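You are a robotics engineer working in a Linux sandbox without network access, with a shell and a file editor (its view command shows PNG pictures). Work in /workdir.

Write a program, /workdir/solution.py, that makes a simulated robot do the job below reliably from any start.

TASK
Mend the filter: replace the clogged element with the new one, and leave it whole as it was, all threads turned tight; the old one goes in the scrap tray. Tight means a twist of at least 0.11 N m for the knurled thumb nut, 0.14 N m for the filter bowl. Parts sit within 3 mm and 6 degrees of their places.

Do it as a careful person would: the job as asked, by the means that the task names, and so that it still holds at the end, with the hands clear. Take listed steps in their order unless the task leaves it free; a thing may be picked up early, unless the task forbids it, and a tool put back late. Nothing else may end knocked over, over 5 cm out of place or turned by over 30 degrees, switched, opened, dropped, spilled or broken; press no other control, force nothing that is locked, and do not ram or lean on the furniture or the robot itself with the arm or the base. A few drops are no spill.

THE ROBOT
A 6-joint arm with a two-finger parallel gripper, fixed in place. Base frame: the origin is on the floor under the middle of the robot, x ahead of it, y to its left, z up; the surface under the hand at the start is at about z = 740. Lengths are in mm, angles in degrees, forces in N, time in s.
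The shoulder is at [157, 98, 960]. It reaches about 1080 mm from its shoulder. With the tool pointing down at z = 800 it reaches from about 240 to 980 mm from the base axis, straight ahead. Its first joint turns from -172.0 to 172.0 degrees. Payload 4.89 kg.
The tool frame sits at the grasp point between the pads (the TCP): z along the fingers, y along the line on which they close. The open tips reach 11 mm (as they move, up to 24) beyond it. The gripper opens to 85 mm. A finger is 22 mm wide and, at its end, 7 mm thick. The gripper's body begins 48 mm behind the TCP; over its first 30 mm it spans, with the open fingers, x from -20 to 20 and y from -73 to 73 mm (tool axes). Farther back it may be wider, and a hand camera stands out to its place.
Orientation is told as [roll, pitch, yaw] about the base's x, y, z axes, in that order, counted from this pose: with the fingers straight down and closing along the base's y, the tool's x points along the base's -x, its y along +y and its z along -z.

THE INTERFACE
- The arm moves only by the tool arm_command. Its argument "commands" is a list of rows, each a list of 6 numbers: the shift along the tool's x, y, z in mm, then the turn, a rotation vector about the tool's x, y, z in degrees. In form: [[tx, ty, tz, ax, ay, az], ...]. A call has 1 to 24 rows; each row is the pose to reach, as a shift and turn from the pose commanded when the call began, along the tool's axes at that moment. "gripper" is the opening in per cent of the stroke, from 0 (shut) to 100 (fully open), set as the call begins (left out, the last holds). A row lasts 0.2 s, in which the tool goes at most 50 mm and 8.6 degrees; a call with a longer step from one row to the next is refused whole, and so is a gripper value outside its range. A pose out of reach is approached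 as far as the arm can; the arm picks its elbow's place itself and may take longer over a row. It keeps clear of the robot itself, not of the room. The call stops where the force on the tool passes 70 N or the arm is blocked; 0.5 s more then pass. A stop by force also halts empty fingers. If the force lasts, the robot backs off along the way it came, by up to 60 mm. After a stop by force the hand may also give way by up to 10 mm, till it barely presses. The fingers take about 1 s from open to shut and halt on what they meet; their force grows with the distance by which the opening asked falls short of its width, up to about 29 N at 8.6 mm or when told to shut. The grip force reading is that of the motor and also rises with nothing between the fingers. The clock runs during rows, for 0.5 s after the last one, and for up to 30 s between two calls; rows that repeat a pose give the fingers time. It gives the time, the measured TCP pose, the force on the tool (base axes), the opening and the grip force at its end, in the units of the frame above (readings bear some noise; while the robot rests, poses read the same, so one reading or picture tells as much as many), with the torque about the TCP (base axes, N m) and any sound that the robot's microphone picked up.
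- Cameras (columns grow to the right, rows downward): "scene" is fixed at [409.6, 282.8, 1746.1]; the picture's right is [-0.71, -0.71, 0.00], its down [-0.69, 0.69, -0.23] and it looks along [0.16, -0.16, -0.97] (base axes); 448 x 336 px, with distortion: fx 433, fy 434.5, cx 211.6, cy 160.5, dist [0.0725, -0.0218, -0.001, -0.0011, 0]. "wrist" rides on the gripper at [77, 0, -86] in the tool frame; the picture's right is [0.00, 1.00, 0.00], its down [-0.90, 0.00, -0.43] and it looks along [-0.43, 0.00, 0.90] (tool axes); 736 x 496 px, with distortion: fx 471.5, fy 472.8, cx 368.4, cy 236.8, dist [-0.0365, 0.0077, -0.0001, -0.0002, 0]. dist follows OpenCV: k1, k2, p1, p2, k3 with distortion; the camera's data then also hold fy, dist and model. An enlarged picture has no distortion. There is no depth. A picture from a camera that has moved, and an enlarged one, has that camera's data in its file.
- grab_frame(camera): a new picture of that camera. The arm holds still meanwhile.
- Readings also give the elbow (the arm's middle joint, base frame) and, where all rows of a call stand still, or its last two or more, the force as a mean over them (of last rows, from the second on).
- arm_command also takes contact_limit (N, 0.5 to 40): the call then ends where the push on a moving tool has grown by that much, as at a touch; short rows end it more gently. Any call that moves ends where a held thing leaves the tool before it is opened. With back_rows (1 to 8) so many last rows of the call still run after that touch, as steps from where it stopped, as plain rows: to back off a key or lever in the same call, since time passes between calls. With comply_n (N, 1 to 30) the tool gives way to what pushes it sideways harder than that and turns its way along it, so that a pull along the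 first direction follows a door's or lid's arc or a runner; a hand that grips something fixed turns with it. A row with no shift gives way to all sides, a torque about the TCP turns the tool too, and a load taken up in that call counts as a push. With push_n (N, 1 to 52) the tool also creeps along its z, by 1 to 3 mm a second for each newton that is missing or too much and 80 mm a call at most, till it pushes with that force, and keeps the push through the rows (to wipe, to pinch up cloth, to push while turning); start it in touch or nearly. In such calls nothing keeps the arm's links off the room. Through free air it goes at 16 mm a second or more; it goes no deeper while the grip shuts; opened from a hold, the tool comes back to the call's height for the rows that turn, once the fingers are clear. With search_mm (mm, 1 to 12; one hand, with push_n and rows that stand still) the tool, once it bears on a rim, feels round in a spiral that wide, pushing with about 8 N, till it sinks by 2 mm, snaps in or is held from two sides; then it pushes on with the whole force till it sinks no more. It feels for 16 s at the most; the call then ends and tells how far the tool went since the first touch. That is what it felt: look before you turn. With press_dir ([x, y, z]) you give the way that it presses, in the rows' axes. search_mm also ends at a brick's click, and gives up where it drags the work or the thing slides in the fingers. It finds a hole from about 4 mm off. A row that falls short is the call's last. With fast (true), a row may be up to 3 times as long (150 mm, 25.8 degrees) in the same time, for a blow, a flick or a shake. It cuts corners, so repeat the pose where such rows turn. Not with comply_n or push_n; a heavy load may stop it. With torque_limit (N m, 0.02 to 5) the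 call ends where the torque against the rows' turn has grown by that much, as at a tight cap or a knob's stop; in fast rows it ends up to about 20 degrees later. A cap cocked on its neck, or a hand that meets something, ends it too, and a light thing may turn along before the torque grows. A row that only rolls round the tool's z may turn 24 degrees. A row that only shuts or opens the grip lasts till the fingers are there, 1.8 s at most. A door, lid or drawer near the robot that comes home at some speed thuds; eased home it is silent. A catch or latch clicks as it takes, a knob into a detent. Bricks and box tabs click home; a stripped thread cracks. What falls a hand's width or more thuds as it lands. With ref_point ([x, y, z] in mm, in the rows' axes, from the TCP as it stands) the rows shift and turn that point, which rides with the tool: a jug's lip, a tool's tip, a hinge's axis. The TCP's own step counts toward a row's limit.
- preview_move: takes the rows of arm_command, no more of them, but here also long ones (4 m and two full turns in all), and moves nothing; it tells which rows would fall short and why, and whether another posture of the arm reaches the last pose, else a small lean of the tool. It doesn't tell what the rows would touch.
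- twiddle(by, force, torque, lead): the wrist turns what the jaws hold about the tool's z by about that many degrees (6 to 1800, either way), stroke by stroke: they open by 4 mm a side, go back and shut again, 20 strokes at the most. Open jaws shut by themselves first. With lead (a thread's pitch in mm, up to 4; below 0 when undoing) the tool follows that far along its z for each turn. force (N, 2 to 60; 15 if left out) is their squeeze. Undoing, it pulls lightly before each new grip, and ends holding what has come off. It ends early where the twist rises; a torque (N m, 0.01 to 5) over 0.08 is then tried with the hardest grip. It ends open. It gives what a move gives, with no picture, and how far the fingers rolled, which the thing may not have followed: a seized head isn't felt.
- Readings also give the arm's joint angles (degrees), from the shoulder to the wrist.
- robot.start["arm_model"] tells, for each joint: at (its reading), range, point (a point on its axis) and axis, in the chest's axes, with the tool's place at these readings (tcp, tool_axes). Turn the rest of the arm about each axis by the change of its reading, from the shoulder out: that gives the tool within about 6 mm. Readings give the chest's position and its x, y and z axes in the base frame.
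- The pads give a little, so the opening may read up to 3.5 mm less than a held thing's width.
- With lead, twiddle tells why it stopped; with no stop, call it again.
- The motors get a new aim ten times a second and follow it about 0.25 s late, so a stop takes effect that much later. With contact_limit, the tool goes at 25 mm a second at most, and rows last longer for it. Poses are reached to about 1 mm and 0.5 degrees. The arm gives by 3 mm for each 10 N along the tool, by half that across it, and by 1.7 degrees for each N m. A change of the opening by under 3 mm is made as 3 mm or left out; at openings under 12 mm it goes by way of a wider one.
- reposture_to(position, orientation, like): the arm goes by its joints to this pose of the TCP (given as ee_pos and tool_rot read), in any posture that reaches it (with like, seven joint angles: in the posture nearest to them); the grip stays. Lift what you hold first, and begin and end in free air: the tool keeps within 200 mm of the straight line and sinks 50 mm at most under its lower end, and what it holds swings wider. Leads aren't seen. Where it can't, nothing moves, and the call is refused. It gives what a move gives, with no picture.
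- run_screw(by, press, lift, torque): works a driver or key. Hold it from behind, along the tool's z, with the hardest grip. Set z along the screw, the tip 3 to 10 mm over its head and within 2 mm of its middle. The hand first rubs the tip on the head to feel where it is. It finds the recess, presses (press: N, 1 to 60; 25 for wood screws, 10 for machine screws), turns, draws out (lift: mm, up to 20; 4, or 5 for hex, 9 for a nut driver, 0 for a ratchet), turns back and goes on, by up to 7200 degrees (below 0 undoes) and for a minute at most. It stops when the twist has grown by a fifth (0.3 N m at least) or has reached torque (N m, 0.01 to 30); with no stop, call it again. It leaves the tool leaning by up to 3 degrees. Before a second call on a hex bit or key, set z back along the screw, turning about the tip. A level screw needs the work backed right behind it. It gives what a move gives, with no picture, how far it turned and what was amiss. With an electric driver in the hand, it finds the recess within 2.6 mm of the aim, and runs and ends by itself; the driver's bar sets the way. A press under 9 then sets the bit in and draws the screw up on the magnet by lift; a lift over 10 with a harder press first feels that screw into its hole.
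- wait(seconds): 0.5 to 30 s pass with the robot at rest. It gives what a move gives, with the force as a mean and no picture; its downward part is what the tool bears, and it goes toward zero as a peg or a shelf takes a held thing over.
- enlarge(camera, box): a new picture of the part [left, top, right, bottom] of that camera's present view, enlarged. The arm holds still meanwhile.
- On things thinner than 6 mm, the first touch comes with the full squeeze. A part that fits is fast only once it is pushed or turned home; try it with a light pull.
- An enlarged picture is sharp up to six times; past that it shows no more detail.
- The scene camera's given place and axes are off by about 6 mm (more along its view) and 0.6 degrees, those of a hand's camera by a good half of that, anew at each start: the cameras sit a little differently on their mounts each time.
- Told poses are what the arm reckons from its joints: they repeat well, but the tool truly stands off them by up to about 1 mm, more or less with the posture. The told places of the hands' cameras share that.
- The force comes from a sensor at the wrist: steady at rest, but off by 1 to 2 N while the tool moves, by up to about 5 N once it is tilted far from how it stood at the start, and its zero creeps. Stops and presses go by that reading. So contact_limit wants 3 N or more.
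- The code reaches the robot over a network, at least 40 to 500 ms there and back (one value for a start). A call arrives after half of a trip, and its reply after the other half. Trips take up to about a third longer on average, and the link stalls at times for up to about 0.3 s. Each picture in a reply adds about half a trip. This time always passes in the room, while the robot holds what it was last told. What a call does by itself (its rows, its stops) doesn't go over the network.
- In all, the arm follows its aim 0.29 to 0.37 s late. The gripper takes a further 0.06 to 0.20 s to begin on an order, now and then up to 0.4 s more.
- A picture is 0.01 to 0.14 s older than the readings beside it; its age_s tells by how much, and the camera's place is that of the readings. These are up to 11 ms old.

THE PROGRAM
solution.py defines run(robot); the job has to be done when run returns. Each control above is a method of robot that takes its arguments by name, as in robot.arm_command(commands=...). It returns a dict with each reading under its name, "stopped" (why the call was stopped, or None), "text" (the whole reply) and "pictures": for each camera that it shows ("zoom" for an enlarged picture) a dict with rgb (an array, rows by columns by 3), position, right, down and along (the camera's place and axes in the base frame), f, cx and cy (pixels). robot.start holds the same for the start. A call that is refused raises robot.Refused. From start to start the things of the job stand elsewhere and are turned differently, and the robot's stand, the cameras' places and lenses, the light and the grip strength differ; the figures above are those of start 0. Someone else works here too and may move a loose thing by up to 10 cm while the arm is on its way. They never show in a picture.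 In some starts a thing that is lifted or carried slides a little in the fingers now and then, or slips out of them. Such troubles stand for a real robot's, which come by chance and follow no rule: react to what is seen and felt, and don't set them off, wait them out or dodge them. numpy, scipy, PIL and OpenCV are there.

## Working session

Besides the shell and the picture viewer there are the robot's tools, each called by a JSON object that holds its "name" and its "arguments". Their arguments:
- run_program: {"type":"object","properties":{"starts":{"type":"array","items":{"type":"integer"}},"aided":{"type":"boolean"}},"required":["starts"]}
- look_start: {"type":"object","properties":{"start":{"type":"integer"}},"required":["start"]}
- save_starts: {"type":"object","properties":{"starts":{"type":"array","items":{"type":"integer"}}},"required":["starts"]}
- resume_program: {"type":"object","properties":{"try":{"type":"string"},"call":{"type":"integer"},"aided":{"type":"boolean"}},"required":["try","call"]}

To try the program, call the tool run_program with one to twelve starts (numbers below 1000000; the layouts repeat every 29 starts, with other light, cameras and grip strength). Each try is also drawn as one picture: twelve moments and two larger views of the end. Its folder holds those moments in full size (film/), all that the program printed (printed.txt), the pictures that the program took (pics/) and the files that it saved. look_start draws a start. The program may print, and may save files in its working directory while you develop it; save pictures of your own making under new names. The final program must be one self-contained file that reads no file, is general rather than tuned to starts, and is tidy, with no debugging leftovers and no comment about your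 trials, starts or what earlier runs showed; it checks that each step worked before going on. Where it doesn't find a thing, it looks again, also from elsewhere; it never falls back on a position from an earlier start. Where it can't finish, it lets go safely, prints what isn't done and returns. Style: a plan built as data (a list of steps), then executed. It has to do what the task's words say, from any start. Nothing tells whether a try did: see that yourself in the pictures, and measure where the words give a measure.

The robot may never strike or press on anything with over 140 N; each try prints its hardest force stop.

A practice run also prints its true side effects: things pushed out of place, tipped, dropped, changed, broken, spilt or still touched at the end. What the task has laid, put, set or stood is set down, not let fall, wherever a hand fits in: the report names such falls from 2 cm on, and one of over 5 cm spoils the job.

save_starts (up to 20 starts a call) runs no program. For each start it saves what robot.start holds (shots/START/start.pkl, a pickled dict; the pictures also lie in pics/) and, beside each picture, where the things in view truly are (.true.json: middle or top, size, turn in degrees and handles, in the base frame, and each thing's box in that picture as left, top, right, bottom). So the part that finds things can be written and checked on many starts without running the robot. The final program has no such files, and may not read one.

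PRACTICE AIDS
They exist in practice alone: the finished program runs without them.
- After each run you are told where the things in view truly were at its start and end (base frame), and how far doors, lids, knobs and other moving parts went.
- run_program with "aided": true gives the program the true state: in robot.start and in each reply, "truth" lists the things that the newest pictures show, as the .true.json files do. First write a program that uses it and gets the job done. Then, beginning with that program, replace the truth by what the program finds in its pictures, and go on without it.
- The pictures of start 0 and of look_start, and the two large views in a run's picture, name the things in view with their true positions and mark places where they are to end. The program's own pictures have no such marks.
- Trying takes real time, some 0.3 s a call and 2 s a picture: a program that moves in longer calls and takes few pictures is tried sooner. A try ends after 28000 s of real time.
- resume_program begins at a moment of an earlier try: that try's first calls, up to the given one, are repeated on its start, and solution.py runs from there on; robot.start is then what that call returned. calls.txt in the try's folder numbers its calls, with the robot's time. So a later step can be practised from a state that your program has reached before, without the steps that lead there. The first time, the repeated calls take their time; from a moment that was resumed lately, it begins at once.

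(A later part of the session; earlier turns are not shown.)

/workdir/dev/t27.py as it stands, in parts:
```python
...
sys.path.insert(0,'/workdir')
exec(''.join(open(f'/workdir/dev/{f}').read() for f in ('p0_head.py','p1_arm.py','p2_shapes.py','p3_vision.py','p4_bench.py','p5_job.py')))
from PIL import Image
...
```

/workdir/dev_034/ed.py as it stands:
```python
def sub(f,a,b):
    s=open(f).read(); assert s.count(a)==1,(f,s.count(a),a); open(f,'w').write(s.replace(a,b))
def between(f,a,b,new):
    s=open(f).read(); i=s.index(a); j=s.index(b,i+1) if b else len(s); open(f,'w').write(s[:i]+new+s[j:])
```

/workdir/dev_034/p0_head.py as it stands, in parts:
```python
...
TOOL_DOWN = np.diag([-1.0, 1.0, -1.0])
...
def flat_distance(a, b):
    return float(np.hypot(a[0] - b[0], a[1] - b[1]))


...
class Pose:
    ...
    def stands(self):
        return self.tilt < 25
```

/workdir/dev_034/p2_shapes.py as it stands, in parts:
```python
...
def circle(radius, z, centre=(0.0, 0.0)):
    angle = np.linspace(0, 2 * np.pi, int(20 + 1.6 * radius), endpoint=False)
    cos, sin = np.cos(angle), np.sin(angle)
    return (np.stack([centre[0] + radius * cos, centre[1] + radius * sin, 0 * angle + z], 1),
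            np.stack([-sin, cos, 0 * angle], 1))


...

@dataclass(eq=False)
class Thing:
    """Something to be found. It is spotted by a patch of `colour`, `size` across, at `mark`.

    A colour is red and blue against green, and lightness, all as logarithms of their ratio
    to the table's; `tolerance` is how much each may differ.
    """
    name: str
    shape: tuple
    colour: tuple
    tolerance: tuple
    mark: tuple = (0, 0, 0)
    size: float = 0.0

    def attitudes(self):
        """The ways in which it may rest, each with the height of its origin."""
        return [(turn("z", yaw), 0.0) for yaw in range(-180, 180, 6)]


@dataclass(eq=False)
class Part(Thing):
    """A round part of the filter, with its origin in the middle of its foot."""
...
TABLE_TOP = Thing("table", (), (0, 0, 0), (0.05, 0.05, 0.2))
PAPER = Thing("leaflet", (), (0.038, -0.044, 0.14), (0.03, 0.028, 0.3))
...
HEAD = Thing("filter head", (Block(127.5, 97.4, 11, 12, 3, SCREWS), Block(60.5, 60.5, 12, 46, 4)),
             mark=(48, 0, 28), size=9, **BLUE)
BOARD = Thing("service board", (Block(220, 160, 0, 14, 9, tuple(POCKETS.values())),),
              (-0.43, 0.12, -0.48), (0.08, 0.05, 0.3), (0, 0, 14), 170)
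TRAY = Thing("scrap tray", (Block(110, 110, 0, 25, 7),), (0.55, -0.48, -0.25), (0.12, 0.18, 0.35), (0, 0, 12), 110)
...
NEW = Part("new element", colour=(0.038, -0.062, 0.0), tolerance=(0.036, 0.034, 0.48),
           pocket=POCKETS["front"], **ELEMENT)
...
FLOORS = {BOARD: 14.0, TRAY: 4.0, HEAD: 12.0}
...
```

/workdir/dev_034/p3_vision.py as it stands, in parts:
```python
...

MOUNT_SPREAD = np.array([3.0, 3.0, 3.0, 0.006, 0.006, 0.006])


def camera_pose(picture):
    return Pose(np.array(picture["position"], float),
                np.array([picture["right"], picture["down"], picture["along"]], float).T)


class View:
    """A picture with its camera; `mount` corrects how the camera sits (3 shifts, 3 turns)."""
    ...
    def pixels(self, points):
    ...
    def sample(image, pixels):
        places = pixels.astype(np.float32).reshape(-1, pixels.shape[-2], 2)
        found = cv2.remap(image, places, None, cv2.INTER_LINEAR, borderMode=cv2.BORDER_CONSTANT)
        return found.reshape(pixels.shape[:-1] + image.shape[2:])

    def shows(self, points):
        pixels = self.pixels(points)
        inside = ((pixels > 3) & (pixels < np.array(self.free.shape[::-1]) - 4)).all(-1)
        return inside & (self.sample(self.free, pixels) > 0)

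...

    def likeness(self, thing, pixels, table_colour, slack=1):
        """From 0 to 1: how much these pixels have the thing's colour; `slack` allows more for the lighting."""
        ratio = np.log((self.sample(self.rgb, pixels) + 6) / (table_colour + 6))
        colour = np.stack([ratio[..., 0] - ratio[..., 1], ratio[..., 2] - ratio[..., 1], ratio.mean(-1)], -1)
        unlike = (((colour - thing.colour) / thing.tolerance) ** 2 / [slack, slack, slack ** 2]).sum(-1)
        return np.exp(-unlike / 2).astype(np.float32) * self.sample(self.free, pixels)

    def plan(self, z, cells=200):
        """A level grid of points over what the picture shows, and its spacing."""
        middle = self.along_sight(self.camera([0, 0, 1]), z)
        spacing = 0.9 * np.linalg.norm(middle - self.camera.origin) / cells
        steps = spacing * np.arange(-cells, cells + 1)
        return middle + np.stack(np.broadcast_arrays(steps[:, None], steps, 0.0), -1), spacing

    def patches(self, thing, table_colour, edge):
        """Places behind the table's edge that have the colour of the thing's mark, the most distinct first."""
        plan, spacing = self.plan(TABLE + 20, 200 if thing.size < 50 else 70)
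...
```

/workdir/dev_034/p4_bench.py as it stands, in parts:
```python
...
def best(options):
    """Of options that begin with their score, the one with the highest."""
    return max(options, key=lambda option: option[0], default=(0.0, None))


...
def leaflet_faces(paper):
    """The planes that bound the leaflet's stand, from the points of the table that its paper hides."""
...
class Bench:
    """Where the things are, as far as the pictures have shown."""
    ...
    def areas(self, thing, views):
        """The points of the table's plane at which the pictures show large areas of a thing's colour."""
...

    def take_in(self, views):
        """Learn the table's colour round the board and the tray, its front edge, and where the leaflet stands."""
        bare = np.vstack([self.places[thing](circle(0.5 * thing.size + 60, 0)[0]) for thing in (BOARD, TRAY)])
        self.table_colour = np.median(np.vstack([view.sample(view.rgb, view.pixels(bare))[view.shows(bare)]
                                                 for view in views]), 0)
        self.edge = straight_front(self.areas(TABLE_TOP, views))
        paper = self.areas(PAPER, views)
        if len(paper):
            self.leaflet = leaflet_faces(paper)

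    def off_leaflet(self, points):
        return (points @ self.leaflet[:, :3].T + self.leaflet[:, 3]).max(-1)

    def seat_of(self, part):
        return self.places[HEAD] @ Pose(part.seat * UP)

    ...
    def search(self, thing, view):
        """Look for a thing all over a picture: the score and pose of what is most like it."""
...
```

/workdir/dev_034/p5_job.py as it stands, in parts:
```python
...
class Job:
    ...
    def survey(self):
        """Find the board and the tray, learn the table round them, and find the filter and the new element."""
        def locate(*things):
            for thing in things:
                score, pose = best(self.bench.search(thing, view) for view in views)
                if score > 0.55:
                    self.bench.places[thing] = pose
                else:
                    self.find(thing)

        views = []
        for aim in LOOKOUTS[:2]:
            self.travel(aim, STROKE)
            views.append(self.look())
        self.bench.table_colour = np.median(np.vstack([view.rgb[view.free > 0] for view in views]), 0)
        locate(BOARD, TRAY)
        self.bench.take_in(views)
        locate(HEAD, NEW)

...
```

{"name": "save_starts", "arguments": {"starts": [1100,1101,1102,1103,1104,1105,1106,1107,1108,1109,1110,1111,1112,1113,1114,1115,1116,1117,1118,1119]}}

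```text
shots/1100: start.pkl, pics/000_scene.true.json, pics/000_wrist.true.json
shots/1101: start.pkl, pics/000_scene.true.json, pics/000_wrist.true.json
shots/1102: start.pkl, pics/000_scene.true.json, pics/000_wrist.true.json
shots/1103: start.pkl, pics/000_scene.true.json, pics/000_wrist.true.json
shots/1104: start.pkl, pics/000_scene.true.json, pics/000_wrist.true.json
shots/1105: start.pkl, pics/000_scene.true.json, pics/000_wrist.true.json
shots/1106: start.pkl, pics/000_scene.true.json, pics/000_wrist.true.json
shots/1107: start.pkl, pics/000_scene.true.json, pics/000_wrist.true.json
shots/1108: start.pkl, pics/000_scene.true.json, pics/000_wrist.true.json
shots/1109: start.pkl, pics/000_scene.true.json, pics/000_wrist.true.json
shots/1110: start.pkl, pics/000_scene.true.json, pics/000_wrist.true.json
shots/1111: start.pkl, pics/000_scene.true.json, pics/000_wrist.true.json
shots/1112: start.pkl, pics/000_scene.true.json, pics/000_wrist.true.json
shots/1113: start.pkl, pics/000_scene.true.json, pics/000_wrist.true.json
shots/1114: start.pkl, pics/000_scene.true.json, pics/000_wrist.true.json
shots/1115: start.pkl, pics/000_scene.true.json, pics/000_wrist.true.json
shots/1116: start.pkl, pics/000_scene.true.json, pics/000_wrist.true.json
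shots/1117: start.pkl, pics/000_scene.true.json, pics/000_wrist.true.json
shots/1118: start.pkl, pics/000_scene.true.json, pics/000_wrist.true.json
shots/1119: start.pkl, pics/000_scene.true.json, pics/000_wrist.true.json
```

{"name": "save_starts", "arguments": {"starts": [1120,1121,1122,1123,1124,1125,1126,1127,1128,1129,1130,1131,1132,1133,1134,1135,1136,1137,1138,1139]}}

```text
shots/1120: start.pkl, pics/000_scene.true.json, pics/000_wrist.true.json
shots/1121: start.pkl, pics/000_scene.true.json, pics/000_wrist.true.json
shots/1122: start.pkl, pics/000_scene.true.json, pics/000_wrist.true.json
shots/1123: start.pkl, pics/000_scene.true.json, pics/000_wrist.true.json
shots/1124: start.pkl, pics/000_scene.true.json, pics/000_wrist.true.json
shots/1125: start.pkl, pics/000_scene.true.json, pics/000_wrist.true.json
shots/1126: start.pkl, pics/000_scene.true.json, pics/000_wrist.true.json
shots/1127: start.pkl, pics/000_scene.true.json, pics/000_wrist.true.json
shots/1128: start.pkl, pics/000_scene.true.json, pics/000_wrist.true.json
shots/1129: start.pkl, pics/000_scene.true.json, pics/000_wrist.true.json
shots/1130: start.pkl, pics/000_scene.true.json, pics/000_wrist.true.json
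shots/1131: start.pkl, pics/000_scene.true.json, pics/000_wrist.true.json
shots/1132: start.pkl, pics/000_scene.true.json, pics/000_wrist.true.json
shots/1133: start.pkl, pics/000_scene.true.json, pics/000_wrist.true.json
shots/1134: start.pkl, pics/000_scene.true.json, pics/000_wrist.true.json
shots/1135: start.pkl, pics/000_scene.true.json, pics/000_wrist.true.json
shots/1136: start.pkl, pics/000_scene.true.json, pics/000_wrist.true.json
shots/1137: start.pkl, pics/000_scene.true.json, pics/000_wrist.true.json
shots/1138: start.pkl, pics/000_scene.true.json, pics/000_wrist.true.json
shots/1139: start.pkl, pics/000_scene.true.json, pics/000_wrist.true.json
```

{"name": "save_starts", "arguments": {"starts": [1140,1141,1142,1143,1144,1145,1146,1147,1148,1149,1150,1151,1152,1153,1154,1155,1156,1157,1158,1159]}}

```text
shots/1140: start.pkl, pics/000_scene.true.json, pics/000_wrist.true.json
shots/1141: start.pkl, pics/000_scene.true.json, pics/000_wrist.true.json
shots/1142: start.pkl, pics/000_scene.true.json, pics/000_wrist.true.json
shots/1143: start.pkl, pics/000_scene.true.json, pics/000_wrist.true.json
shots/1144: start.pkl, pics/000_scene.true.json, pics/000_wrist.true.json
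shots/1145: start.pkl, pics/000_scene.true.json, pics/000_wrist.true.json
shots/1146: start.pkl, pics/000_scene.true.json, pics/000_wrist.true.json
shots/1147: start.pkl, pics/000_scene.true.json, pics/000_wrist.true.json
shots/1148: start.pkl, pics/000_scene.true.json, pics/000_wrist.true.json
shots/1149: start.pkl, pics/000_scene.true.json, pics/000_wrist.true.json
shots/1150: start.pkl, pics/000_scene.true.json, pics/000_wrist.true.json
shots/1151: start.pkl, pics/000_scene.true.json, pics/000_wrist.true.json
shots/1152: start.pkl, pics/000_scene.true.json, pics/000_wrist.true.json
shots/1153: start.pkl, pics/000_scene.true.json, pics/000_wrist.true.json
shots/1154: start.pkl, pics/000_scene.true.json, pics/000_wrist.true.json
shots/1155: start.pkl, pics/000_scene.true.json, pics/000_wrist.true.json
shots/1156: start.pkl, pics/000_scene.true.json, pics/000_wrist.true.json
shots/1157: start.pkl, pics/000_scene.true.json, pics/000_wrist.true.json
shots/1158: start.pkl, pics/000_scene.true.json, pics/000_wrist.true.json
shots/1159: start.pkl, pics/000_scene.true.json, pics/000_wrist.true.json
```

```bash
cd /workdir; cat > dev/t28.py <<'EOF'
import glob, numpy as np, re
from PIL import Image
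out={}
for f in sorted(glob.glob('/workdir/runs/*/pics/000_wrist.png'))+sorted(glob.glob('/workdir/shots/*/pics/000_wrist.png')):
    m=re.search(r'start(\d+)|shots/(\d+)',f); n=int(m.group(1) or m.group(2))
    if n in out: continue
    im=np.array(Image.open(f).convert('RGB'))
    out[n]=(np.percentile(im[200:310].reshape(-1,3),60,axis=0), round((im[150:310].max(-1)>=252).mean(),2))
print(len(out))
L=sorted(out.items(), key=lambda kv:-kv[1][0].max())
for n,v in L[:14]: print(n,*v)
print('...')
for n,v in L[-8:]: print(n,*v)
print(np.percentile([v[0].mean() for v in out.values()],[0,5,25,50,75,95,100]))
C=sorted(out.items(), key=lambda kv: kv[1][0][2]/kv[1][0][0])
print('cast',[(n,v[0].tolist()) for n,v in C[:4]+C[-4:]])
EOF
python dev/t28.py
```

```text
274
173 [255. 255. 255.] 0.82
146 [201. 220. 238.] 0.13
1062 [215. 230. 238.] 0.02
158 [198. 219. 234.] 0.0
15 [189. 212. 230.] 0.0
1142 [189. 209. 228.] 0.0
156 [199. 213. 222.] 0.0
26 [152. 190. 219.] 0.0
130 [162. 196. 219.] 0.0
1056 [169. 189. 215.] 0.0
1072 [174. 198. 215.] 0.0
1090 [164. 194. 215.] 0.0
1023 [193. 208. 214.] 0.0
149 [209. 213. 206.] 0.0
...
7 [83. 91. 97.] 0.0
1010 [80. 88. 97.] 0.0
126 [88. 94. 96.] 0.0
148 [96. 96. 93.] 0.0
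1079 [94. 95. 96.] 0.0
14 [78. 84. 95.] 0.0
1154 [89. 93. 93.] 0.0
170 [66. 72. 76.] 0.0
[ 71.33333333  96.2        139.5        159.         178.16666667
 199.33333333 255.        ]
cast [(122, [171.0, 156.0, 150.0]), (1004, [189.0, 167.0, 173.0]), (1027, [185.0, 179.0, 173.0]), (159, [178.0, 164.0, 168.0]), (161, [144.0, 170.0, 194.0]), (130, [162.0, 196.0, 219.0]), (26, [152.0, 190.0, 219.0]), (1095, [142.0, 180.0, 206.0])]
```

```bash
cd /workdir/dev; cat > e2.py <<'EOF'
from ed import sub, between
sub('p3_vision.py', '''MOUNT_SPREAD = np.array([3.0, 3.0, 3.0, 0.006, 0.006, 0.006])
''', '''MOUNT_SPREAD = np.array([3.0, 3.0, 3.0, 0.006, 0.006, 0.006])
BURNT_OUT = 251.0       # from this value on, a pixel may be brighter than it shows
''')
between('p3_vision.py', '    def likeness(self', '    def plan(', '''    def likeness(self, thing, pixels, table_colour, slack=1):
        """From 0 to 1: how much these pixels have the thing's colour; `slack` allows more for the lighting.

        What is burnt out to white is taken for the table.
        """
        rgb = self.sample(self.rgb, pixels)
        burnt = rgb > BURNT_OUT
        ratio = np.log((rgb + 6) / (table_colour + 6))
        shade = np.where(burnt, np.inf, ratio - thing.ratios).min(-1, keepdims=True).clip(max=1)
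        ratio = np.where(burnt, np.maximum(ratio, thing.ratios + shade), ratio)
        colour = np.stack([ratio[..., 0] - ratio[..., 1], ratio[..., 2] - ratio[..., 1], ratio.mean(-1)], -1)
        unlike = (((colour - thing.colour) / thing.tolerance) ** 2 / [slack, slack, slack ** 2]).sum(-1)
        alike = np.where(burnt.all(-1), thing is TABLE_TOP, np.exp(-unlike / 2))
        return alike.astype(np.float32) * self.sample(self.free, pixels)

''')
sub('p2_shapes.py', '''    size: float = 0.0

''', '''    size: float = 0.0

    @property
    def ratios(self):
        """Its red, green and blue, as logarithms of their ratio to the table's."""
        red, blue, lightness = self.colour
        return np.array([red, 0, blue]) + lightness - (red + blue) / 3

''')
between('p4_bench.py', '    def take_in(self', '        self.edge = straight_front', '''    def take_in(self, views):
        """Learn the table's colour, its front edge, and where the leaflet stands.

        Where the table is too bright for the camera, the board tells what colour it would have.
        """
        def colour_at(points):
            return np.median(np.vstack([view.sample(view.rgb, view.pixels(points))[view.shows(points)]
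                                        for view in views]), 0)

        self.table_colour = colour_at(np.vstack([self.places[thing](circle(0.5 * thing.size + 60, 0)[0])
                                                 for thing in (BOARD, TRAY)]))
        if self.table_colour.max() > BURNT_OUT:
            board = colour_at(self.places[BOARD](circle(55, FLOORS[BOARD])[0]))
            self.table_colour = (board + 6) / np.exp(BOARD.ratios) - 6
''')
EOF
python e2.py; python t27.py
cat > t29.py <<'EOF'
import sys, glob, pickle, numpy as np, cv2
exec(''.join(open(f'/workdir/dev/{f}').read() for f in ('p0_head.py','p1_arm.py','p2_shapes.py','p3_vision.py','p4_bench.py','p5_job.py')))
hfc=Pose(np.array([77,0,-86.]),np.array([[0,1,0],[-0.9026,0,-0.4305],[-0.4305,0,0.9026]]).T).inverse
def load(f,g=1):
    d=pickle.load(open(f,'rb')); p=dict(d['pic']); p['rgb']=np.clip(cv2.imdecode(p['png'],1)*g,0,255).astype(np.uint8); return d,p
def survey(V):
    b=Bench(); b.table_colour=np.median(np.vstack([v.rgb[v.free>0] for v in V]),0); S={}
    for t in (BOARD,TRAY):
        S[t],p=best(b.search(t,v) for v in V)
        if p is None: return b,S
        b.places[t]=p
    b.take_in(V)
    for t in (HEAD,NEW):
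        S[t],p=best(b.search(t,v) for v in V)
        if p is not None: b.places[t]=p
    return b,S
if __name__=='__main__':
  level=float(sys.argv[1])
  for r in sorted(sum([glob.glob(f'/workdir/runs/{n}_start*') for n in sys.argv[2:]],[])):
    F=sorted(glob.glob(r+'/snap_*survey-_survey.pkl'))[:2]
    if len(F)<2: continue
    st=pickle.load(open(sorted(glob.glob(r+'/state_*'))[1],'rb'))
    g=level/np.mean(st['white']) if level else 1
    L=[load(f,g) for f in F]; V=[View(p,np.zeros(6),camera_pose(p)@hfc,85) for d,p in L]
    b,S=survey(V)
    w=np.log((b.table_colour+6)/(np.array(st['white'])*g+6))
    out=[r[-12:], 'hue err',np.round([w[0]-w[1],w[2]-w[1],w.mean()],2)]
    for t in S:
        e=np.linalg.norm(b.places[t](t.mark)-Pose(*st['places'][t.name])(t.mark)) if t in b.places else -1
        if t is HEAD and t in b.places: e=flat_distance(b.places[t].origin,st['places'][t.name][0])
        out+= [f"{t.name.split()[-1][:4]} {S[t]:.2f}/{e:.0f}"+('!!' if e>8 or e<0 else '')]
    hp=np.array(st['places']['filter head'][0])+[0,0,30]
    ol=lambda L:(hp@L[:,:3].T+L[:,3]).max()
    out+=['newz',round(st['places']['new element'][0][2]), Pose(*st['places']['new element']).stands,'edge',round(b.edge.origin[0]),'leaf',np.round(ol(b.leaflet)),np.round(ol(np.array(st['leaflet'])))]
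    print(*out,flush=True)
EOF
(python t29.py 270 028 032 > /tmp/a.txt 2>&1 &  python t29.py 310 028 032 > /tmp/b.txt 2>&1; wait); cat /tmp/a.txt; echo; cat /tmp/b.txt
```

```text
[252.27975 254.22949 254.37813]
service board 0.8272957828773729 ([748.1, 457.3, 740.0], 0)
scrap tray 0.9224577694391826 ([754.0, 7.2, 740.0], 0)
[278.11752011 292.80486809 312.1737387 ] [612.09688603   0.         740.        ] 0.0
[[ 0.  0.  0. inf]]
head 0.7845860721509798 ([749.4, 180.9, 740.0], 0)
new 0.8981759379580331 ([779.2, 379.6, 754.0], 0)
 true score 0.8980345683091693 off leaflet inf
[[1073.  -84.  760.]
 [ 995.  229.  760.]
 [ 936.  172.  760.]
 [ 945.   95.  760.]
 [ 953.   -2.  760.]
 [ 794.  404.  760.]
 [1088. -221.  760.]
 [ 759.   88.  760.]
 [ 686.   24.  760.]
 [ 801.   66.  760.]]
new 0.4501661416851083 ([1029.5, 314.3, 754.0], 90)
 true score 0.8469042875804921 off leaflet inf
[[ 933.  566.  760.]
 [1072.  388.  760.]
 [ 975.  586.  760.]
 [ 995.  224.  760.]
 [ 961.  502.  760.]
 [ 979.  333.  760.]
 [ 730.  121.  760.]
 [ 761.  110.  760.]
 [1056.  317.  760.]
 [ 926.  297.  760.]]
028_start124 hue err [ 0.03  0.01 -0.12] boar 0.66/0 tray 0.95/3 head 0.45/232!! elem 0.61/258!! newz 754 True edge 496 leaf -26.0 139.0
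028_start125 hue err [ 0.    0.01 -0.03] boar 0.75/0 tray 0.93/0 head 0.75/0 elem 0.50/257!! newz 754 False edge 511 leaf inf 192.0
028_start126 hue err [-0.02  0.01 -0.06] boar 0.70/0 tray 0.94/1 head 0.75/0 elem 0.87/0 newz 754 True edge 612 leaf 12.0 174.0
028_start127 hue err [ 0.01 -0.01 -0.03] boar 0.72/0 tray 0.91/6 head 0.52/210!! elem 0.47/245!! newz 740 True edge 608 leaf 8.0 95.0
028_start128 hue err [-0.   0.  -0.1] boar 0.83/0 tray 0.95/1 head 0.83/0 elem 0.43/162!! newz 754 True edge 496 leaf 133.0 101.0
028_start129 hue err [ 0.01  0.   -0.02] boar 0.87/0 tray 0.96/1 head 0.78/0 elem 0.49/262!! newz 754 False edge 560 leaf inf 123.0
028_start130 hue err [ 0.04 -0.1  -0.1 ] boar 0.00/-1!! newz 754 True edge 0 leaf inf 239.0
028_start131 hue err [-0.    0.   -0.06] boar 0.90/0 tray 0.98/4 head 0.80/2 elem 0.55/200!! newz 740 True edge 512 leaf 6.0 126.0
028_start132 hue err [ 0.01  0.01 -0.01] boar 0.88/0 tray 0.95/0 head 0.83/0 elem 0.37/94!! newz 754 False edge 515 leaf 36.0 109.0
028_start133 hue err [0.04 0.   0.  ] boar 0.88/0 tray 0.97/1 head 0.79/0 elem 0.53/536!! newz 754 False edge 505 leaf inf 194.0
028_start134 hue err [ 0.03  0.01 -0.13] boar 0.84/0 tray 0.94/3 head 0.78/0 elem 0.94/3 newz 754 True edge 497 leaf inf 135.0
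028_start135 hue err [ 0.02 -0.01  0.01] boar 0.79/0 tray 0.95/1 head 0.80/0 elem 0.62/1 newz 754 True edge 607 leaf inf 111.0
032_start150 hue err [-0.    0.02 -0.06] boar 0.67/0 tray 0.98/2 head 0.74/1 elem 0.56/391!! newz 754 True edge 508 leaf 73.0 192.0
032_start151 hue err [ 0.    0.01 -0.03] boar 0.83/0 tray 0.97/0 head 0.79/0 elem 0.87/3 newz 754 True edge 559 leaf 221.0 139.0
032_start152 hue err [ 0.    0.   -0.03] boar 0.88/0 tray 0.97/0 head 0.74/3 elem 0.47/308!! newz 754 True edge 504 leaf 13.0 127.0
032_start153 hue err [ 0.03 -0.12 -0.08] boar 0.00/-1!! newz 754 True edge 0 leaf inf 142.0
032_start154 hue err [ 0.01  0.01 -0.04] boar 0.87/0 tray 0.94/0 head 0.43/241!! elem 0.50/281!! newz 754 False edge 507 leaf -30.0 192.0
032_start155 hue err [-0.02  0.02 -0.07] boar 0.69/0 tray 0.94/2 head 0.78/0 elem 0.60/486!! newz 754 True edge 604 leaf 150.0 171.0
032_start156 hue err [0.   0.   0.02] boar 0.81/0 tray 0.91/3 head 0.52/208!! elem 0.54/212!! newz 740 True edge 608 leaf 10.0 93.0
032_start157 hue err [-0.01  0.02 -0.07] boar 0.71/0 tray 0.91/7 head 0.81/2 elem 0.54/412!! newz 754 True edge 497 leaf 25.0 100.0
032_start158 hue err [0.   0.01 0.02] boar 0.84/0 tray 0.96/1 head 0.76/5 elem 0.62/212!! newz 754 False edge 558 leaf 16.0 120.0
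032_start159 hue err [-0.    0.01 -0.05] boar 0.89/0 tray 0.92/3 head 0.48/316!! elem 0.44/390!! newz 754 True edge 494 leaf -30.0 234.0
032_start160 hue err [ 0.01 -0.   -0.01] boar 0.89/0 tray 0.96/0 head 0.74/1 elem 0.60/0 newz 740 True edge 510 leaf inf 125.0
032_start161 hue err [ 0.02 -0.13 -0.1 ] boar 0.00/-1!! newz 754 False edge 0 leaf inf 108.0

028_start124 hue err [ 0.03  0.01 -0.12] boar 0.69/0 tray 0.95/3 head 0.73/2 elem 0.48/198!! newz 754 True edge 494 leaf 340.0 139.0
028_start125 hue err [ 0.    0.01 -0.03] boar 0.76/1 tray 0.94/2 head 0.72/1 elem 0.48/268!! newz 754 False edge 511 leaf inf 192.0
028_start126 hue err [-0.01  0.01 -0.06] boar 0.74/0 tray 0.96/2 head 0.77/0 elem 0.48/247!! newz 754 True edge 612 leaf inf 174.0
028_start127 hue err [ 0.01 -0.01 -0.03] boar 0.76/0 tray 0.93/0 head 0.75/0 elem 0.68/17!! newz 740 True edge 610 leaf 220.0 95.0
028_start128 hue err [-0.   0.  -0.1] boar 0.87/0 tray 0.97/2 head 0.82/0 elem 0.28/382!! newz 754 True edge 496 leaf inf 101.0
028_start129 hue err [ 0.01  0.   -0.03] boar 0.88/0 tray 0.95/1 head 0.75/0 elem 0.59/278!! newz 754 False edge 560 leaf inf 123.0
028_start130 hue err [ 0.17 -0.11 -0.19] boar 0.00/-1!! newz 754 True edge 0 leaf inf 239.0
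028_start131 hue err [-0.01  0.   -0.07] boar 0.90/0 tray 0.94/4 head 0.77/2 elem 0.63/270!! newz 740 True edge 512 leaf inf 126.0
028_start132 hue err [ 0.    0.01 -0.01] boar 0.89/0 tray 0.94/6 head 0.82/4 elem 0.60/15!! newz 754 False edge 515 leaf inf 109.0
028_start133 hue err [0.03 0.   0.  ] boar 0.89/0 tray 0.95/3 head 0.73/0 elem 0.44/552!! newz 754 False edge 505 leaf inf 194.0
028_start134 hue err [ 0.03  0.   -0.13] boar 0.87/0 tray 0.84/5 head 0.72/0 elem 0.77/3 newz 754 True edge 497 leaf inf 135.0
028_start135 hue err [ 0.01 -0.02  0.01] boar 0.84/0 tray 0.95/1 head 0.77/0 elem 0.32/234!! newz 754 True edge 608 leaf inf 111.0
032_start150 hue err [-0.    0.02 -0.06] boar 0.68/0 tray 0.97/4 head 0.67/1 elem 0.63/295!! newz 754 True edge 508 leaf 29.0 192.0
032_start151 hue err [ 0.    0.01 -0.03] boar 0.83/0 tray 0.96/1 head 0.75/0 elem 0.55/333!! newz 754 True edge 559 leaf inf 139.0
032_start152 hue err [ 0.   -0.   -0.03] boar 0.88/1 tray 0.97/1 head 0.76/0 elem 0.61/167!! newz 754 True edge 506 leaf 231.0 127.0
032_start153 hue err [ 0.04  0.01 -0.13] boar 0.08/48!! tray 0.93/6 head 0.43/251!! elem 0.49/199!! newz 754 True edge 495 leaf -27.0 142.0
032_start154 hue err [-0.    0.01 -0.04] boar 0.89/0 tray 0.93/1 head 0.71/1 elem 0.60/234!! newz 754 False edge 508 leaf inf 192.0
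032_start155 hue err [-0.03  0.02 -0.07] boar 0.73/0 tray 0.95/1 head 0.76/0 elem 0.56/477!! newz 754 True edge 608 leaf 45.0 171.0
032_start156 hue err [-0.   -0.01  0.02] boar 0.83/0 tray 0.94/3 head 0.79/0 elem 0.78/0 newz 740 True edge 610 leaf inf 93.0
032_start157 hue err [-0.01  0.02 -0.07] boar 0.72/0 tray 0.84/7 head 0.81/2 elem 0.51/145!! newz 754 True edge 497 leaf 83.0 100.0
032_start158 hue err [ 0.   -0.02  0.01] boar 0.85/1 tray 0.95/1 head 0.76/0 elem 0.48/171!! newz 754 False edge 560 leaf 226.0 120.0
032_start159 hue err [-0.    0.02 -0.06] boar 0.89/0 tray 0.90/3 head 0.81/1 elem 0.51/156!! newz 754 True edge 494 leaf inf 234.0
032_start160 hue err [ 0.01 -0.   -0.01] boar 0.89/0 tray 0.95/3 head 0.72/1 elem 0.48/275!! newz 740 True edge 510 leaf inf 125.0
032_start161 hue err [ 0.   -0.07 -0.02] boar 0.57/0 tray 0.96/5 head 0.84/5 elem 0.62/481!! newz 754 False edge 512 leaf 39.0 108.0
```

```bash
cd /workdir/dev; cat > e3.py <<'EOF'
from ed import sub, between
sub('p3_vision.py', '''BURNT_OUT = 251.0       # from this value on, a pixel may be brighter than it shows
''', '')
between('p3_vision.py', '    def likeness(self', '    def plan(', '''    def likeness(self, thing, pixels, table_colour, slack=1):
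        """From 0 to 1: how much these pixels have the thing's colour, unless they are just glare on the table."""
        rgb = self.sample(self.rgb, pixels)
        alike = thing.likeness(rgb, table_colour, slack)
        if thing is not TABLE_TOP:
            alike *= 1 - (rgb.max(-1) > BURNT_OUT) * TABLE_TOP.likeness(rgb, table_colour)
        return alike.astype(np.float32) * self.sample(self.free, pixels)

''')
sub('p2_shapes.py', '''        return np.array([red, 0, blue]) + lightness - (red + blue) / 3

''', '''        return np.array([red, 0, blue]) + lightness - (red + blue) / 3

    def likeness(self, rgb, table_colour, slack=1):
        """From 0 to 1: how much pixels have its colour; `slack` allows more for the lighting."""
        excess, burnt = np.log((rgb + 6) / (table_colour + 6)) - self.ratios, rgb > BURNT_OUT
        light = np.maximum(excess.max(-1), np.where(burnt.all(-1), 0, -np.inf))
        red, green, blue = np.moveaxis(np.where(burnt, light[..., None], excess), -1, 0)
        unlike = (np.stack([red - green, blue - green, (red + green + blue) / 3], -1) / self.tolerance) ** 2
        return np.exp(-(unlike / [slack, slack, slack ** 2]).sum(-1) / 2)

''')
sub('p2_shapes.py', '''@dataclass(eq=False)
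class Thing:''', '''BURNT_OUT = 251.0       # from this value on, red, green or blue may be brighter than the picture tells


@dataclass(eq=False)
class Thing:''')
sub('p5_job.py', '''        self.bench.table_colour = np.median(np.vstack([view.rgb[view.free > 0] for view in views]), 0)
''', '''        pixels = np.vstack([view.rgb[view.free > 0] for view in views])
        self.bench.table_colour = np.median(pixels[pixels.max(1) < BURNT_OUT], 0)
''')
for f in ('t27.py','t29.py'):
    sub(f, "b.table_colour=np.median(np.vstack([v.rgb[v.free>0] for v in V]),0)", "px=np.vstack([v.rgb[v.free>0] for v in V]); b.table_colour=np.median(px[px.max(1)<BURNT_OUT],0)")
EOF
python e3.py; python t27.py | grep -v "^ \[\|^\[\["
(python t29.py 240 028 032 > /tmp/a.txt 2>&1 &  python t29.py 285 028 032 > /tmp/b.txt 2>&1; wait); cut -c10- /tmp/a.txt; echo; cut -c10- /tmp/b.txt
```

```text
[150.82059 179.89944 194.42511]
service board 0.6650097584516232 ([748.0, 457.4, 740.0], 0)
scrap tray 0.9004629114779573 ([754.1, 7.1, 740.0], 0)
[278.04395139 292.77097671 311.93701453] [612.09688603   0.         740.        ] 0.0
head 0.7845860721509798 ([749.4, 180.9, 740.0], 0)
new 0.8981759379580331 ([779.2, 379.6, 754.0], 0)
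 true score 0.8980345683091693 off leaflet inf
new 0.8449262436520707 ([781.0, 388.4, 754.0], 0)
 true score 0.8527498992784132 off leaflet inf
124 hue err [ 0.03  0.01 -0.12] boar 0.79/0 tray 0.85/0 head 0.79/0 elem 0.98/0 newz 754 True edge 499 leaf 141.0 139.0
125 hue err [ 0.01  0.01 -0.03] boar 0.70/0 tray 0.87/5 head 0.74/0 elem 0.70/1 newz 754 False edge 511 leaf inf 192.0
126 hue err [-0.  0. -0.] boar 0.66/0 tray 0.95/2 head 0.72/0 elem 0.89/0 newz 754 True edge 610 leaf inf 174.0
127 hue err [ 0.02 -0.01 -0.03] boar 0.69/0 tray 0.92/0 head 0.74/0 elem 0.91/18!! newz 740 True edge 609 leaf inf 95.0
128 hue err [-0.  0.  0.] boar 0.80/0 tray 0.97/6 head 0.83/0 elem 0.97/0 newz 754 True edge 496 leaf inf 101.0
129 hue err [ 0. -0. -0.] boar 0.85/0 tray 0.95/1 head 0.79/0 elem 0.68/2 newz 754 False edge 560 leaf inf 123.0
130 hue err [-0.01  0.01 -0.16] boar 0.78/0 tray 0.99/0 head 0.83/0 elem 0.98/0 newz 754 True edge 496 leaf 244.0 239.0
131 hue err [-0.    0.   -0.06] boar 0.87/0 tray 0.93/2 head 0.80/1 elem 0.87/0 newz 740 True edge 512 leaf 192.0 126.0
132 hue err [-0. -0. -0.] boar 0.87/0 tray 0.96/0 head 0.84/0 elem 0.73/7 newz 754 False edge 516 leaf inf 109.0
133 hue err [ 0.  0. -0.] boar 0.87/0 tray 0.97/1 head 0.81/0 elem 0.85/0 newz 754 False edge 503 leaf inf 194.0
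134 hue err [ 0.03  0.   -0.12] boar 0.82/0 tray 0.95/0 head 0.80/0 elem 0.98/0 newz 754 True edge 497 leaf 280.0 135.0
135 hue err [ 0.  0. -0.] boar 0.61/0 tray 0.94/1 head 0.79/0 elem 0.72/0 newz 754 True edge 608 leaf inf 111.0
150 hue err [ 0.    0.02 -0.06] boar 0.81/0 tray 0.99/1 head 0.78/0 elem 0.56/546!! newz 754 True edge 508 leaf inf 192.0
151 hue err [-0. -0. -0.] boar 0.81/0 tray 0.96/0 head 0.79/0 elem 0.97/3 newz 754 True edge 559 leaf inf 139.0
152 hue err [ 0.   -0.   -0.02] boar 0.87/0 tray 0.96/0 head 0.83/0 elem 0.98/0 newz 754 True edge 504 leaf 293.0 127.0
153 hue err [ 0.02  0.01 -0.14] boar 0.85/0 tray 0.94/0 head 0.82/1 elem 0.98/0 newz 754 True edge 498 leaf 144.0 142.0
154 hue err [ 0.01  0.01 -0.04] boar 0.83/0 tray 0.94/1 head 0.78/0 elem 0.70/484!! newz 754 False edge 508 leaf inf 192.0
155 hue err [-0. -0. -0.] boar 0.66/0 tray 0.93/4 head 0.77/0 elem 0.94/0 newz 754 True edge 605 leaf inf 171.0
156 hue err [0.   0.   0.02] boar 0.63/0 tray 0.90/3 head 0.78/0 elem 0.97/0 newz 740 True edge 608 leaf inf 93.0
157 hue err [-0.01  0.02 -0.06] boar 0.87/0 tray 0.96/4 head 0.84/0 elem 0.59/412!! newz 754 True edge 497 leaf inf 100.0
158 hue err [0.01 0.01 0.02] boar 0.65/1 tray 0.96/0 head 0.80/0 elem 0.62/4 newz 754 False edge 558 leaf inf 120.0
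159 hue err [ 0.    0.01 -0.05] boar 0.88/0 tray 0.94/0 head 0.87/0 elem 0.98/2 newz 754 True edge 494 leaf inf 234.0
160 hue err [ 0. -0. -0.] boar 0.86/0 tray 0.96/0 head 0.77/1 elem 0.69/0 newz 740 True edge 510 leaf inf 125.0
161 hue err [0.01 0.01 0.01] boar 0.69/1 tray 0.94/3 head 0.84/0 elem 0.81/5 newz 754 False edge 512 leaf inf 108.0

124 hue err [-0.19  0.11 -0.51] boar 0.00/-1!! newz 754 True edge 0 leaf inf 139.0
125 hue err [-0.22  0.09 -0.47] boar 0.00/-1!! newz 754 False edge 0 leaf inf 192.0
126 hue err [-0.01  0.01 -0.06] boar 0.71/0 tray 0.95/3 head 0.78/0 elem 0.49/248!! newz 754 True edge 612 leaf inf 174.0
127 hue err [ 0.01 -0.   -0.03] boar 0.70/0 tray 0.93/0 head 0.76/0 elem 0.66/18!! newz 740 True edge 608 leaf inf 95.0
128 hue err [ 0.   0.  -0.1] boar 0.69/0 tray 0.95/1 head 0.83/0 elem 0.45/279!! newz 754 True edge 496 leaf inf 101.0
129 hue err [ 0.01  0.   -0.02] boar 0.77/0 tray 0.96/1 head 0.78/0 elem 0.51/9!! newz 754 False edge 560 leaf inf 123.0
130 hue err [-0.01  0.02 -0.16] boar 0.65/0 tray 0.99/0 head 0.83/0 elem 0.79/0 newz 754 True edge 496 leaf 245.0 239.0
131 hue err [-0.18  0.09 -0.49] boar 0.00/-1!! newz 740 True edge 0 leaf inf 126.0
132 hue err [ 0.01  0.02 -0.01] boar 0.71/1 tray 0.94/6 head 0.82/4 elem 0.66/15!! newz 754 False edge 515 leaf inf 109.0
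133 hue err [-0.16  0.08 -0.36] boar 0.00/-1!! newz 754 False edge 0 leaf inf 194.0
134 hue err [ 0.03  0.   -0.13] boar 0.76/0 tray 0.92/3 head 0.77/0 elem 0.88/3 newz 754 True edge 497 leaf inf 135.0
135 hue err [-0.16  0.03 -0.58] boar 0.00/-1!! newz 754 True edge 0 leaf inf 111.0
150 hue err [-0.14  0.1  -0.46] boar 0.00/-1!! newz 754 True edge 0 leaf inf 192.0
151 hue err [ 0.    0.01 -0.03] boar 0.67/1 tray 0.97/1 head 0.78/0 elem 0.87/0 newz 754 True edge 559 leaf inf 139.0
152 hue err [-0.23  0.09 -0.42] boar 0.00/-1!! newz 754 True edge 0 leaf inf 127.0
153 hue err [ 0.02  0.02 -0.14] boar 0.69/0 tray 0.97/6 head 0.79/1 elem 0.68/2 newz 754 True edge 495 leaf inf 142.0
154 hue err [ 0.    0.01 -0.04] boar 0.71/0 tray 0.93/0 head 0.75/0 elem 0.51/281!! newz 754 False edge 508 leaf inf 192.0
155 hue err [-0.02  0.02 -0.07] boar 0.65/0 tray 0.95/3 head 0.76/0 elem 0.57/477!! newz 754 True edge 604 leaf inf 171.0
156 hue err [-0.15  0.02 -0.62] boar 0.00/-1!! newz 740 True edge 0 leaf inf 93.0
157 hue err [-0.01  0.02 -0.07] boar 0.72/0 tray 0.90/7 head 0.82/2 elem 0.49/481!! newz 754 True edge 497 leaf inf 100.0
158 hue err [0.01 0.01 0.02] boar 0.66/2 tray 0.96/1 head 0.78/0 elem 0.51/4 newz 754 False edge 552 leaf inf 120.0
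159 hue err [-0.19  0.1  -0.44] boar 0.00/-1!! newz 754 True edge 0 leaf inf 234.0
160 hue err [-0.2   0.08 -0.44] boar 0.00/-1!! newz 740 True edge 0 leaf inf 125.0
161 hue err [0.   0.01 0.  ] boar 0.71/1 tray 0.77/5 head 0.84/5 elem 0.44/18!! newz 754 False edge 512 leaf inf 108.0
```

```bash
cd /workdir/dev; cat > t30.py <<'EOF'
from t29 import *
import json
from PIL import Image
def scene(r):
    d=json.load(open(r+'/pics/000_scene.json')); d['rgb']=np.array(Image.open(r+'/pics/000_scene.png').convert('RGB')); return d
ims=[]
for r in sorted(sum([glob.glob(f'/workdir/runs/{n}_start*') for n in sys.argv[1:]],[])):
    st=pickle.load(open(sorted(glob.glob(r+'/state_*'))[1],'rb'))
    p=scene(r); v=View(p,np.zeros(6),Pose(np.array([520,-270,1057.]),TOOL_DOWN),85); b=Bench()
    ring=np.vstack([Pose(*st['places'][t.name])(circle(0.5*t.size+60,0)[0]) for t in (BOARD,TRAY)])
    b.table_colour=np.median(v.sample(v.rgb,v.pixels(ring))[v.shows(ring)],0)
    paper=b.areas(PAPER,[v]); hp=np.array(st['places']['filter head'][0])+[0,0,30]
    ol=lambda L,q:(q@L[:,:3].T+L[:,3]).max()
    n0=len(paper); paper=paper[paper[:,0]>hp[0]]
    L=leaflet_faces(paper) if len(paper) else b.leaflet
    bp=np.array(st['places']['service board'][0])+[0,0,30]; tp=np.array(st['places']['scrap tray'][0])+[0,0,30]
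    W=np.array(st['leaflet'])
    print(r[-3:],n0,len(paper),[round(float(min(ol(L,q),999))) for q in (hp,bp,tp)],[round(ol(W,q)) for q in (hp,bp,tp)])
    im=p['rgb'].copy()
    if len(paper):
        px=v.pixels(paper).round().astype(int); px=px[(px[:,0]>=0)&(px[:,0]<448)&(px[:,1]>=0)&(px[:,1]<336)]; im[px[:,1],px[:,0]]=(255,0,255)
    ims.append(cv2.resize(im,(224,168)))
while len(ims)%6: ims.append(ims[0]*0)
Image.fromarray(np.vstack([np.hstack(ims[i:i+6]) for i in range(0,len(ims),6)])).save('/workdir/pics/m.png')
EOF
python t30.py 026 028 032
```

```text
100 4869 4869 [139, 192, 226] [124, 177, 212]
101 4340 4340 [253, 153, 240] [235, 132, 225]
102 4434 4434 [138, 178, 192] [128, 169, 182]
103 4657 4657 [115, 120, 205] [119, 124, 208]
104 5885 5885 [181, 222, 95] [193, 234, 107]
105 6581 6581 [135, 184, 205] [138, 180, 215]
106 11867 11867 [805, 661, 974] [111, 229, 142]
107 3735 3735 [229, 265, 108] [229, 264, 107]
108 4963 4963 [207, 228, 165] [210, 231, 168]
109 3503 3503 [159, 150, 189] [158, 123, 187]
110 5847 5847 [182, 249, 114] [175, 247, 104]
111 4110 4110 [119, 188, 187] [133, 198, 204]
124 0 0 [999, 999, 999] [139, 256, 153]
125 8824 8824 [236, 484, 128] [192, 231, 157]
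126 9301 9301 [162, 186, 253] [174, 171, 263]
127 3894 3328 [101, 156, 155] [95, 154, 145]
128 5846 5846 [114, 141, 178] [101, 128, 165]
129 16406 16406 [103, 157, 191] [123, 176, 211]
130 1111 1111 [243, 139, 232] [239, 134, 227]
131 9205 9205 [144, 184, 195] [126, 166, 177]
132 10956 10956 [116, 128, 202] [109, 116, 198]
133 10352 10352 [187, 227, 99] [194, 234, 106]
134 9818 9818 [122, 157, 205] [135, 173, 215]
135 5532 5532 [122, 241, 154] [111, 230, 144]
150 3660 3660 [211, 274, 258] [192, 255, 239]
151 5399 5399 [137, 118, 185] [139, 121, 188]
152 4861 4861 [138, 229, 137] [127, 219, 127]
153 5465 5465 [138, 255, 152] [142, 259, 156]
154 3552 3419 [199, 233, 167] [192, 231, 157]
155 3922 3922 [266, 192, 436] [171, 170, 262]
156 3896 3896 [104, 160, 159] [93, 154, 145]
157 3087 3087 [86, 110, 153] [100, 127, 162]
158 4824 4824 [123, 182, 208] [120, 174, 207]
159 5740 5700 [999, 999, 999] [234, 130, 219]
160 5754 5754 [120, 161, 175] [125, 166, 180]
161 5463 5463 [125, 140, 217] [108, 118, 203]
```

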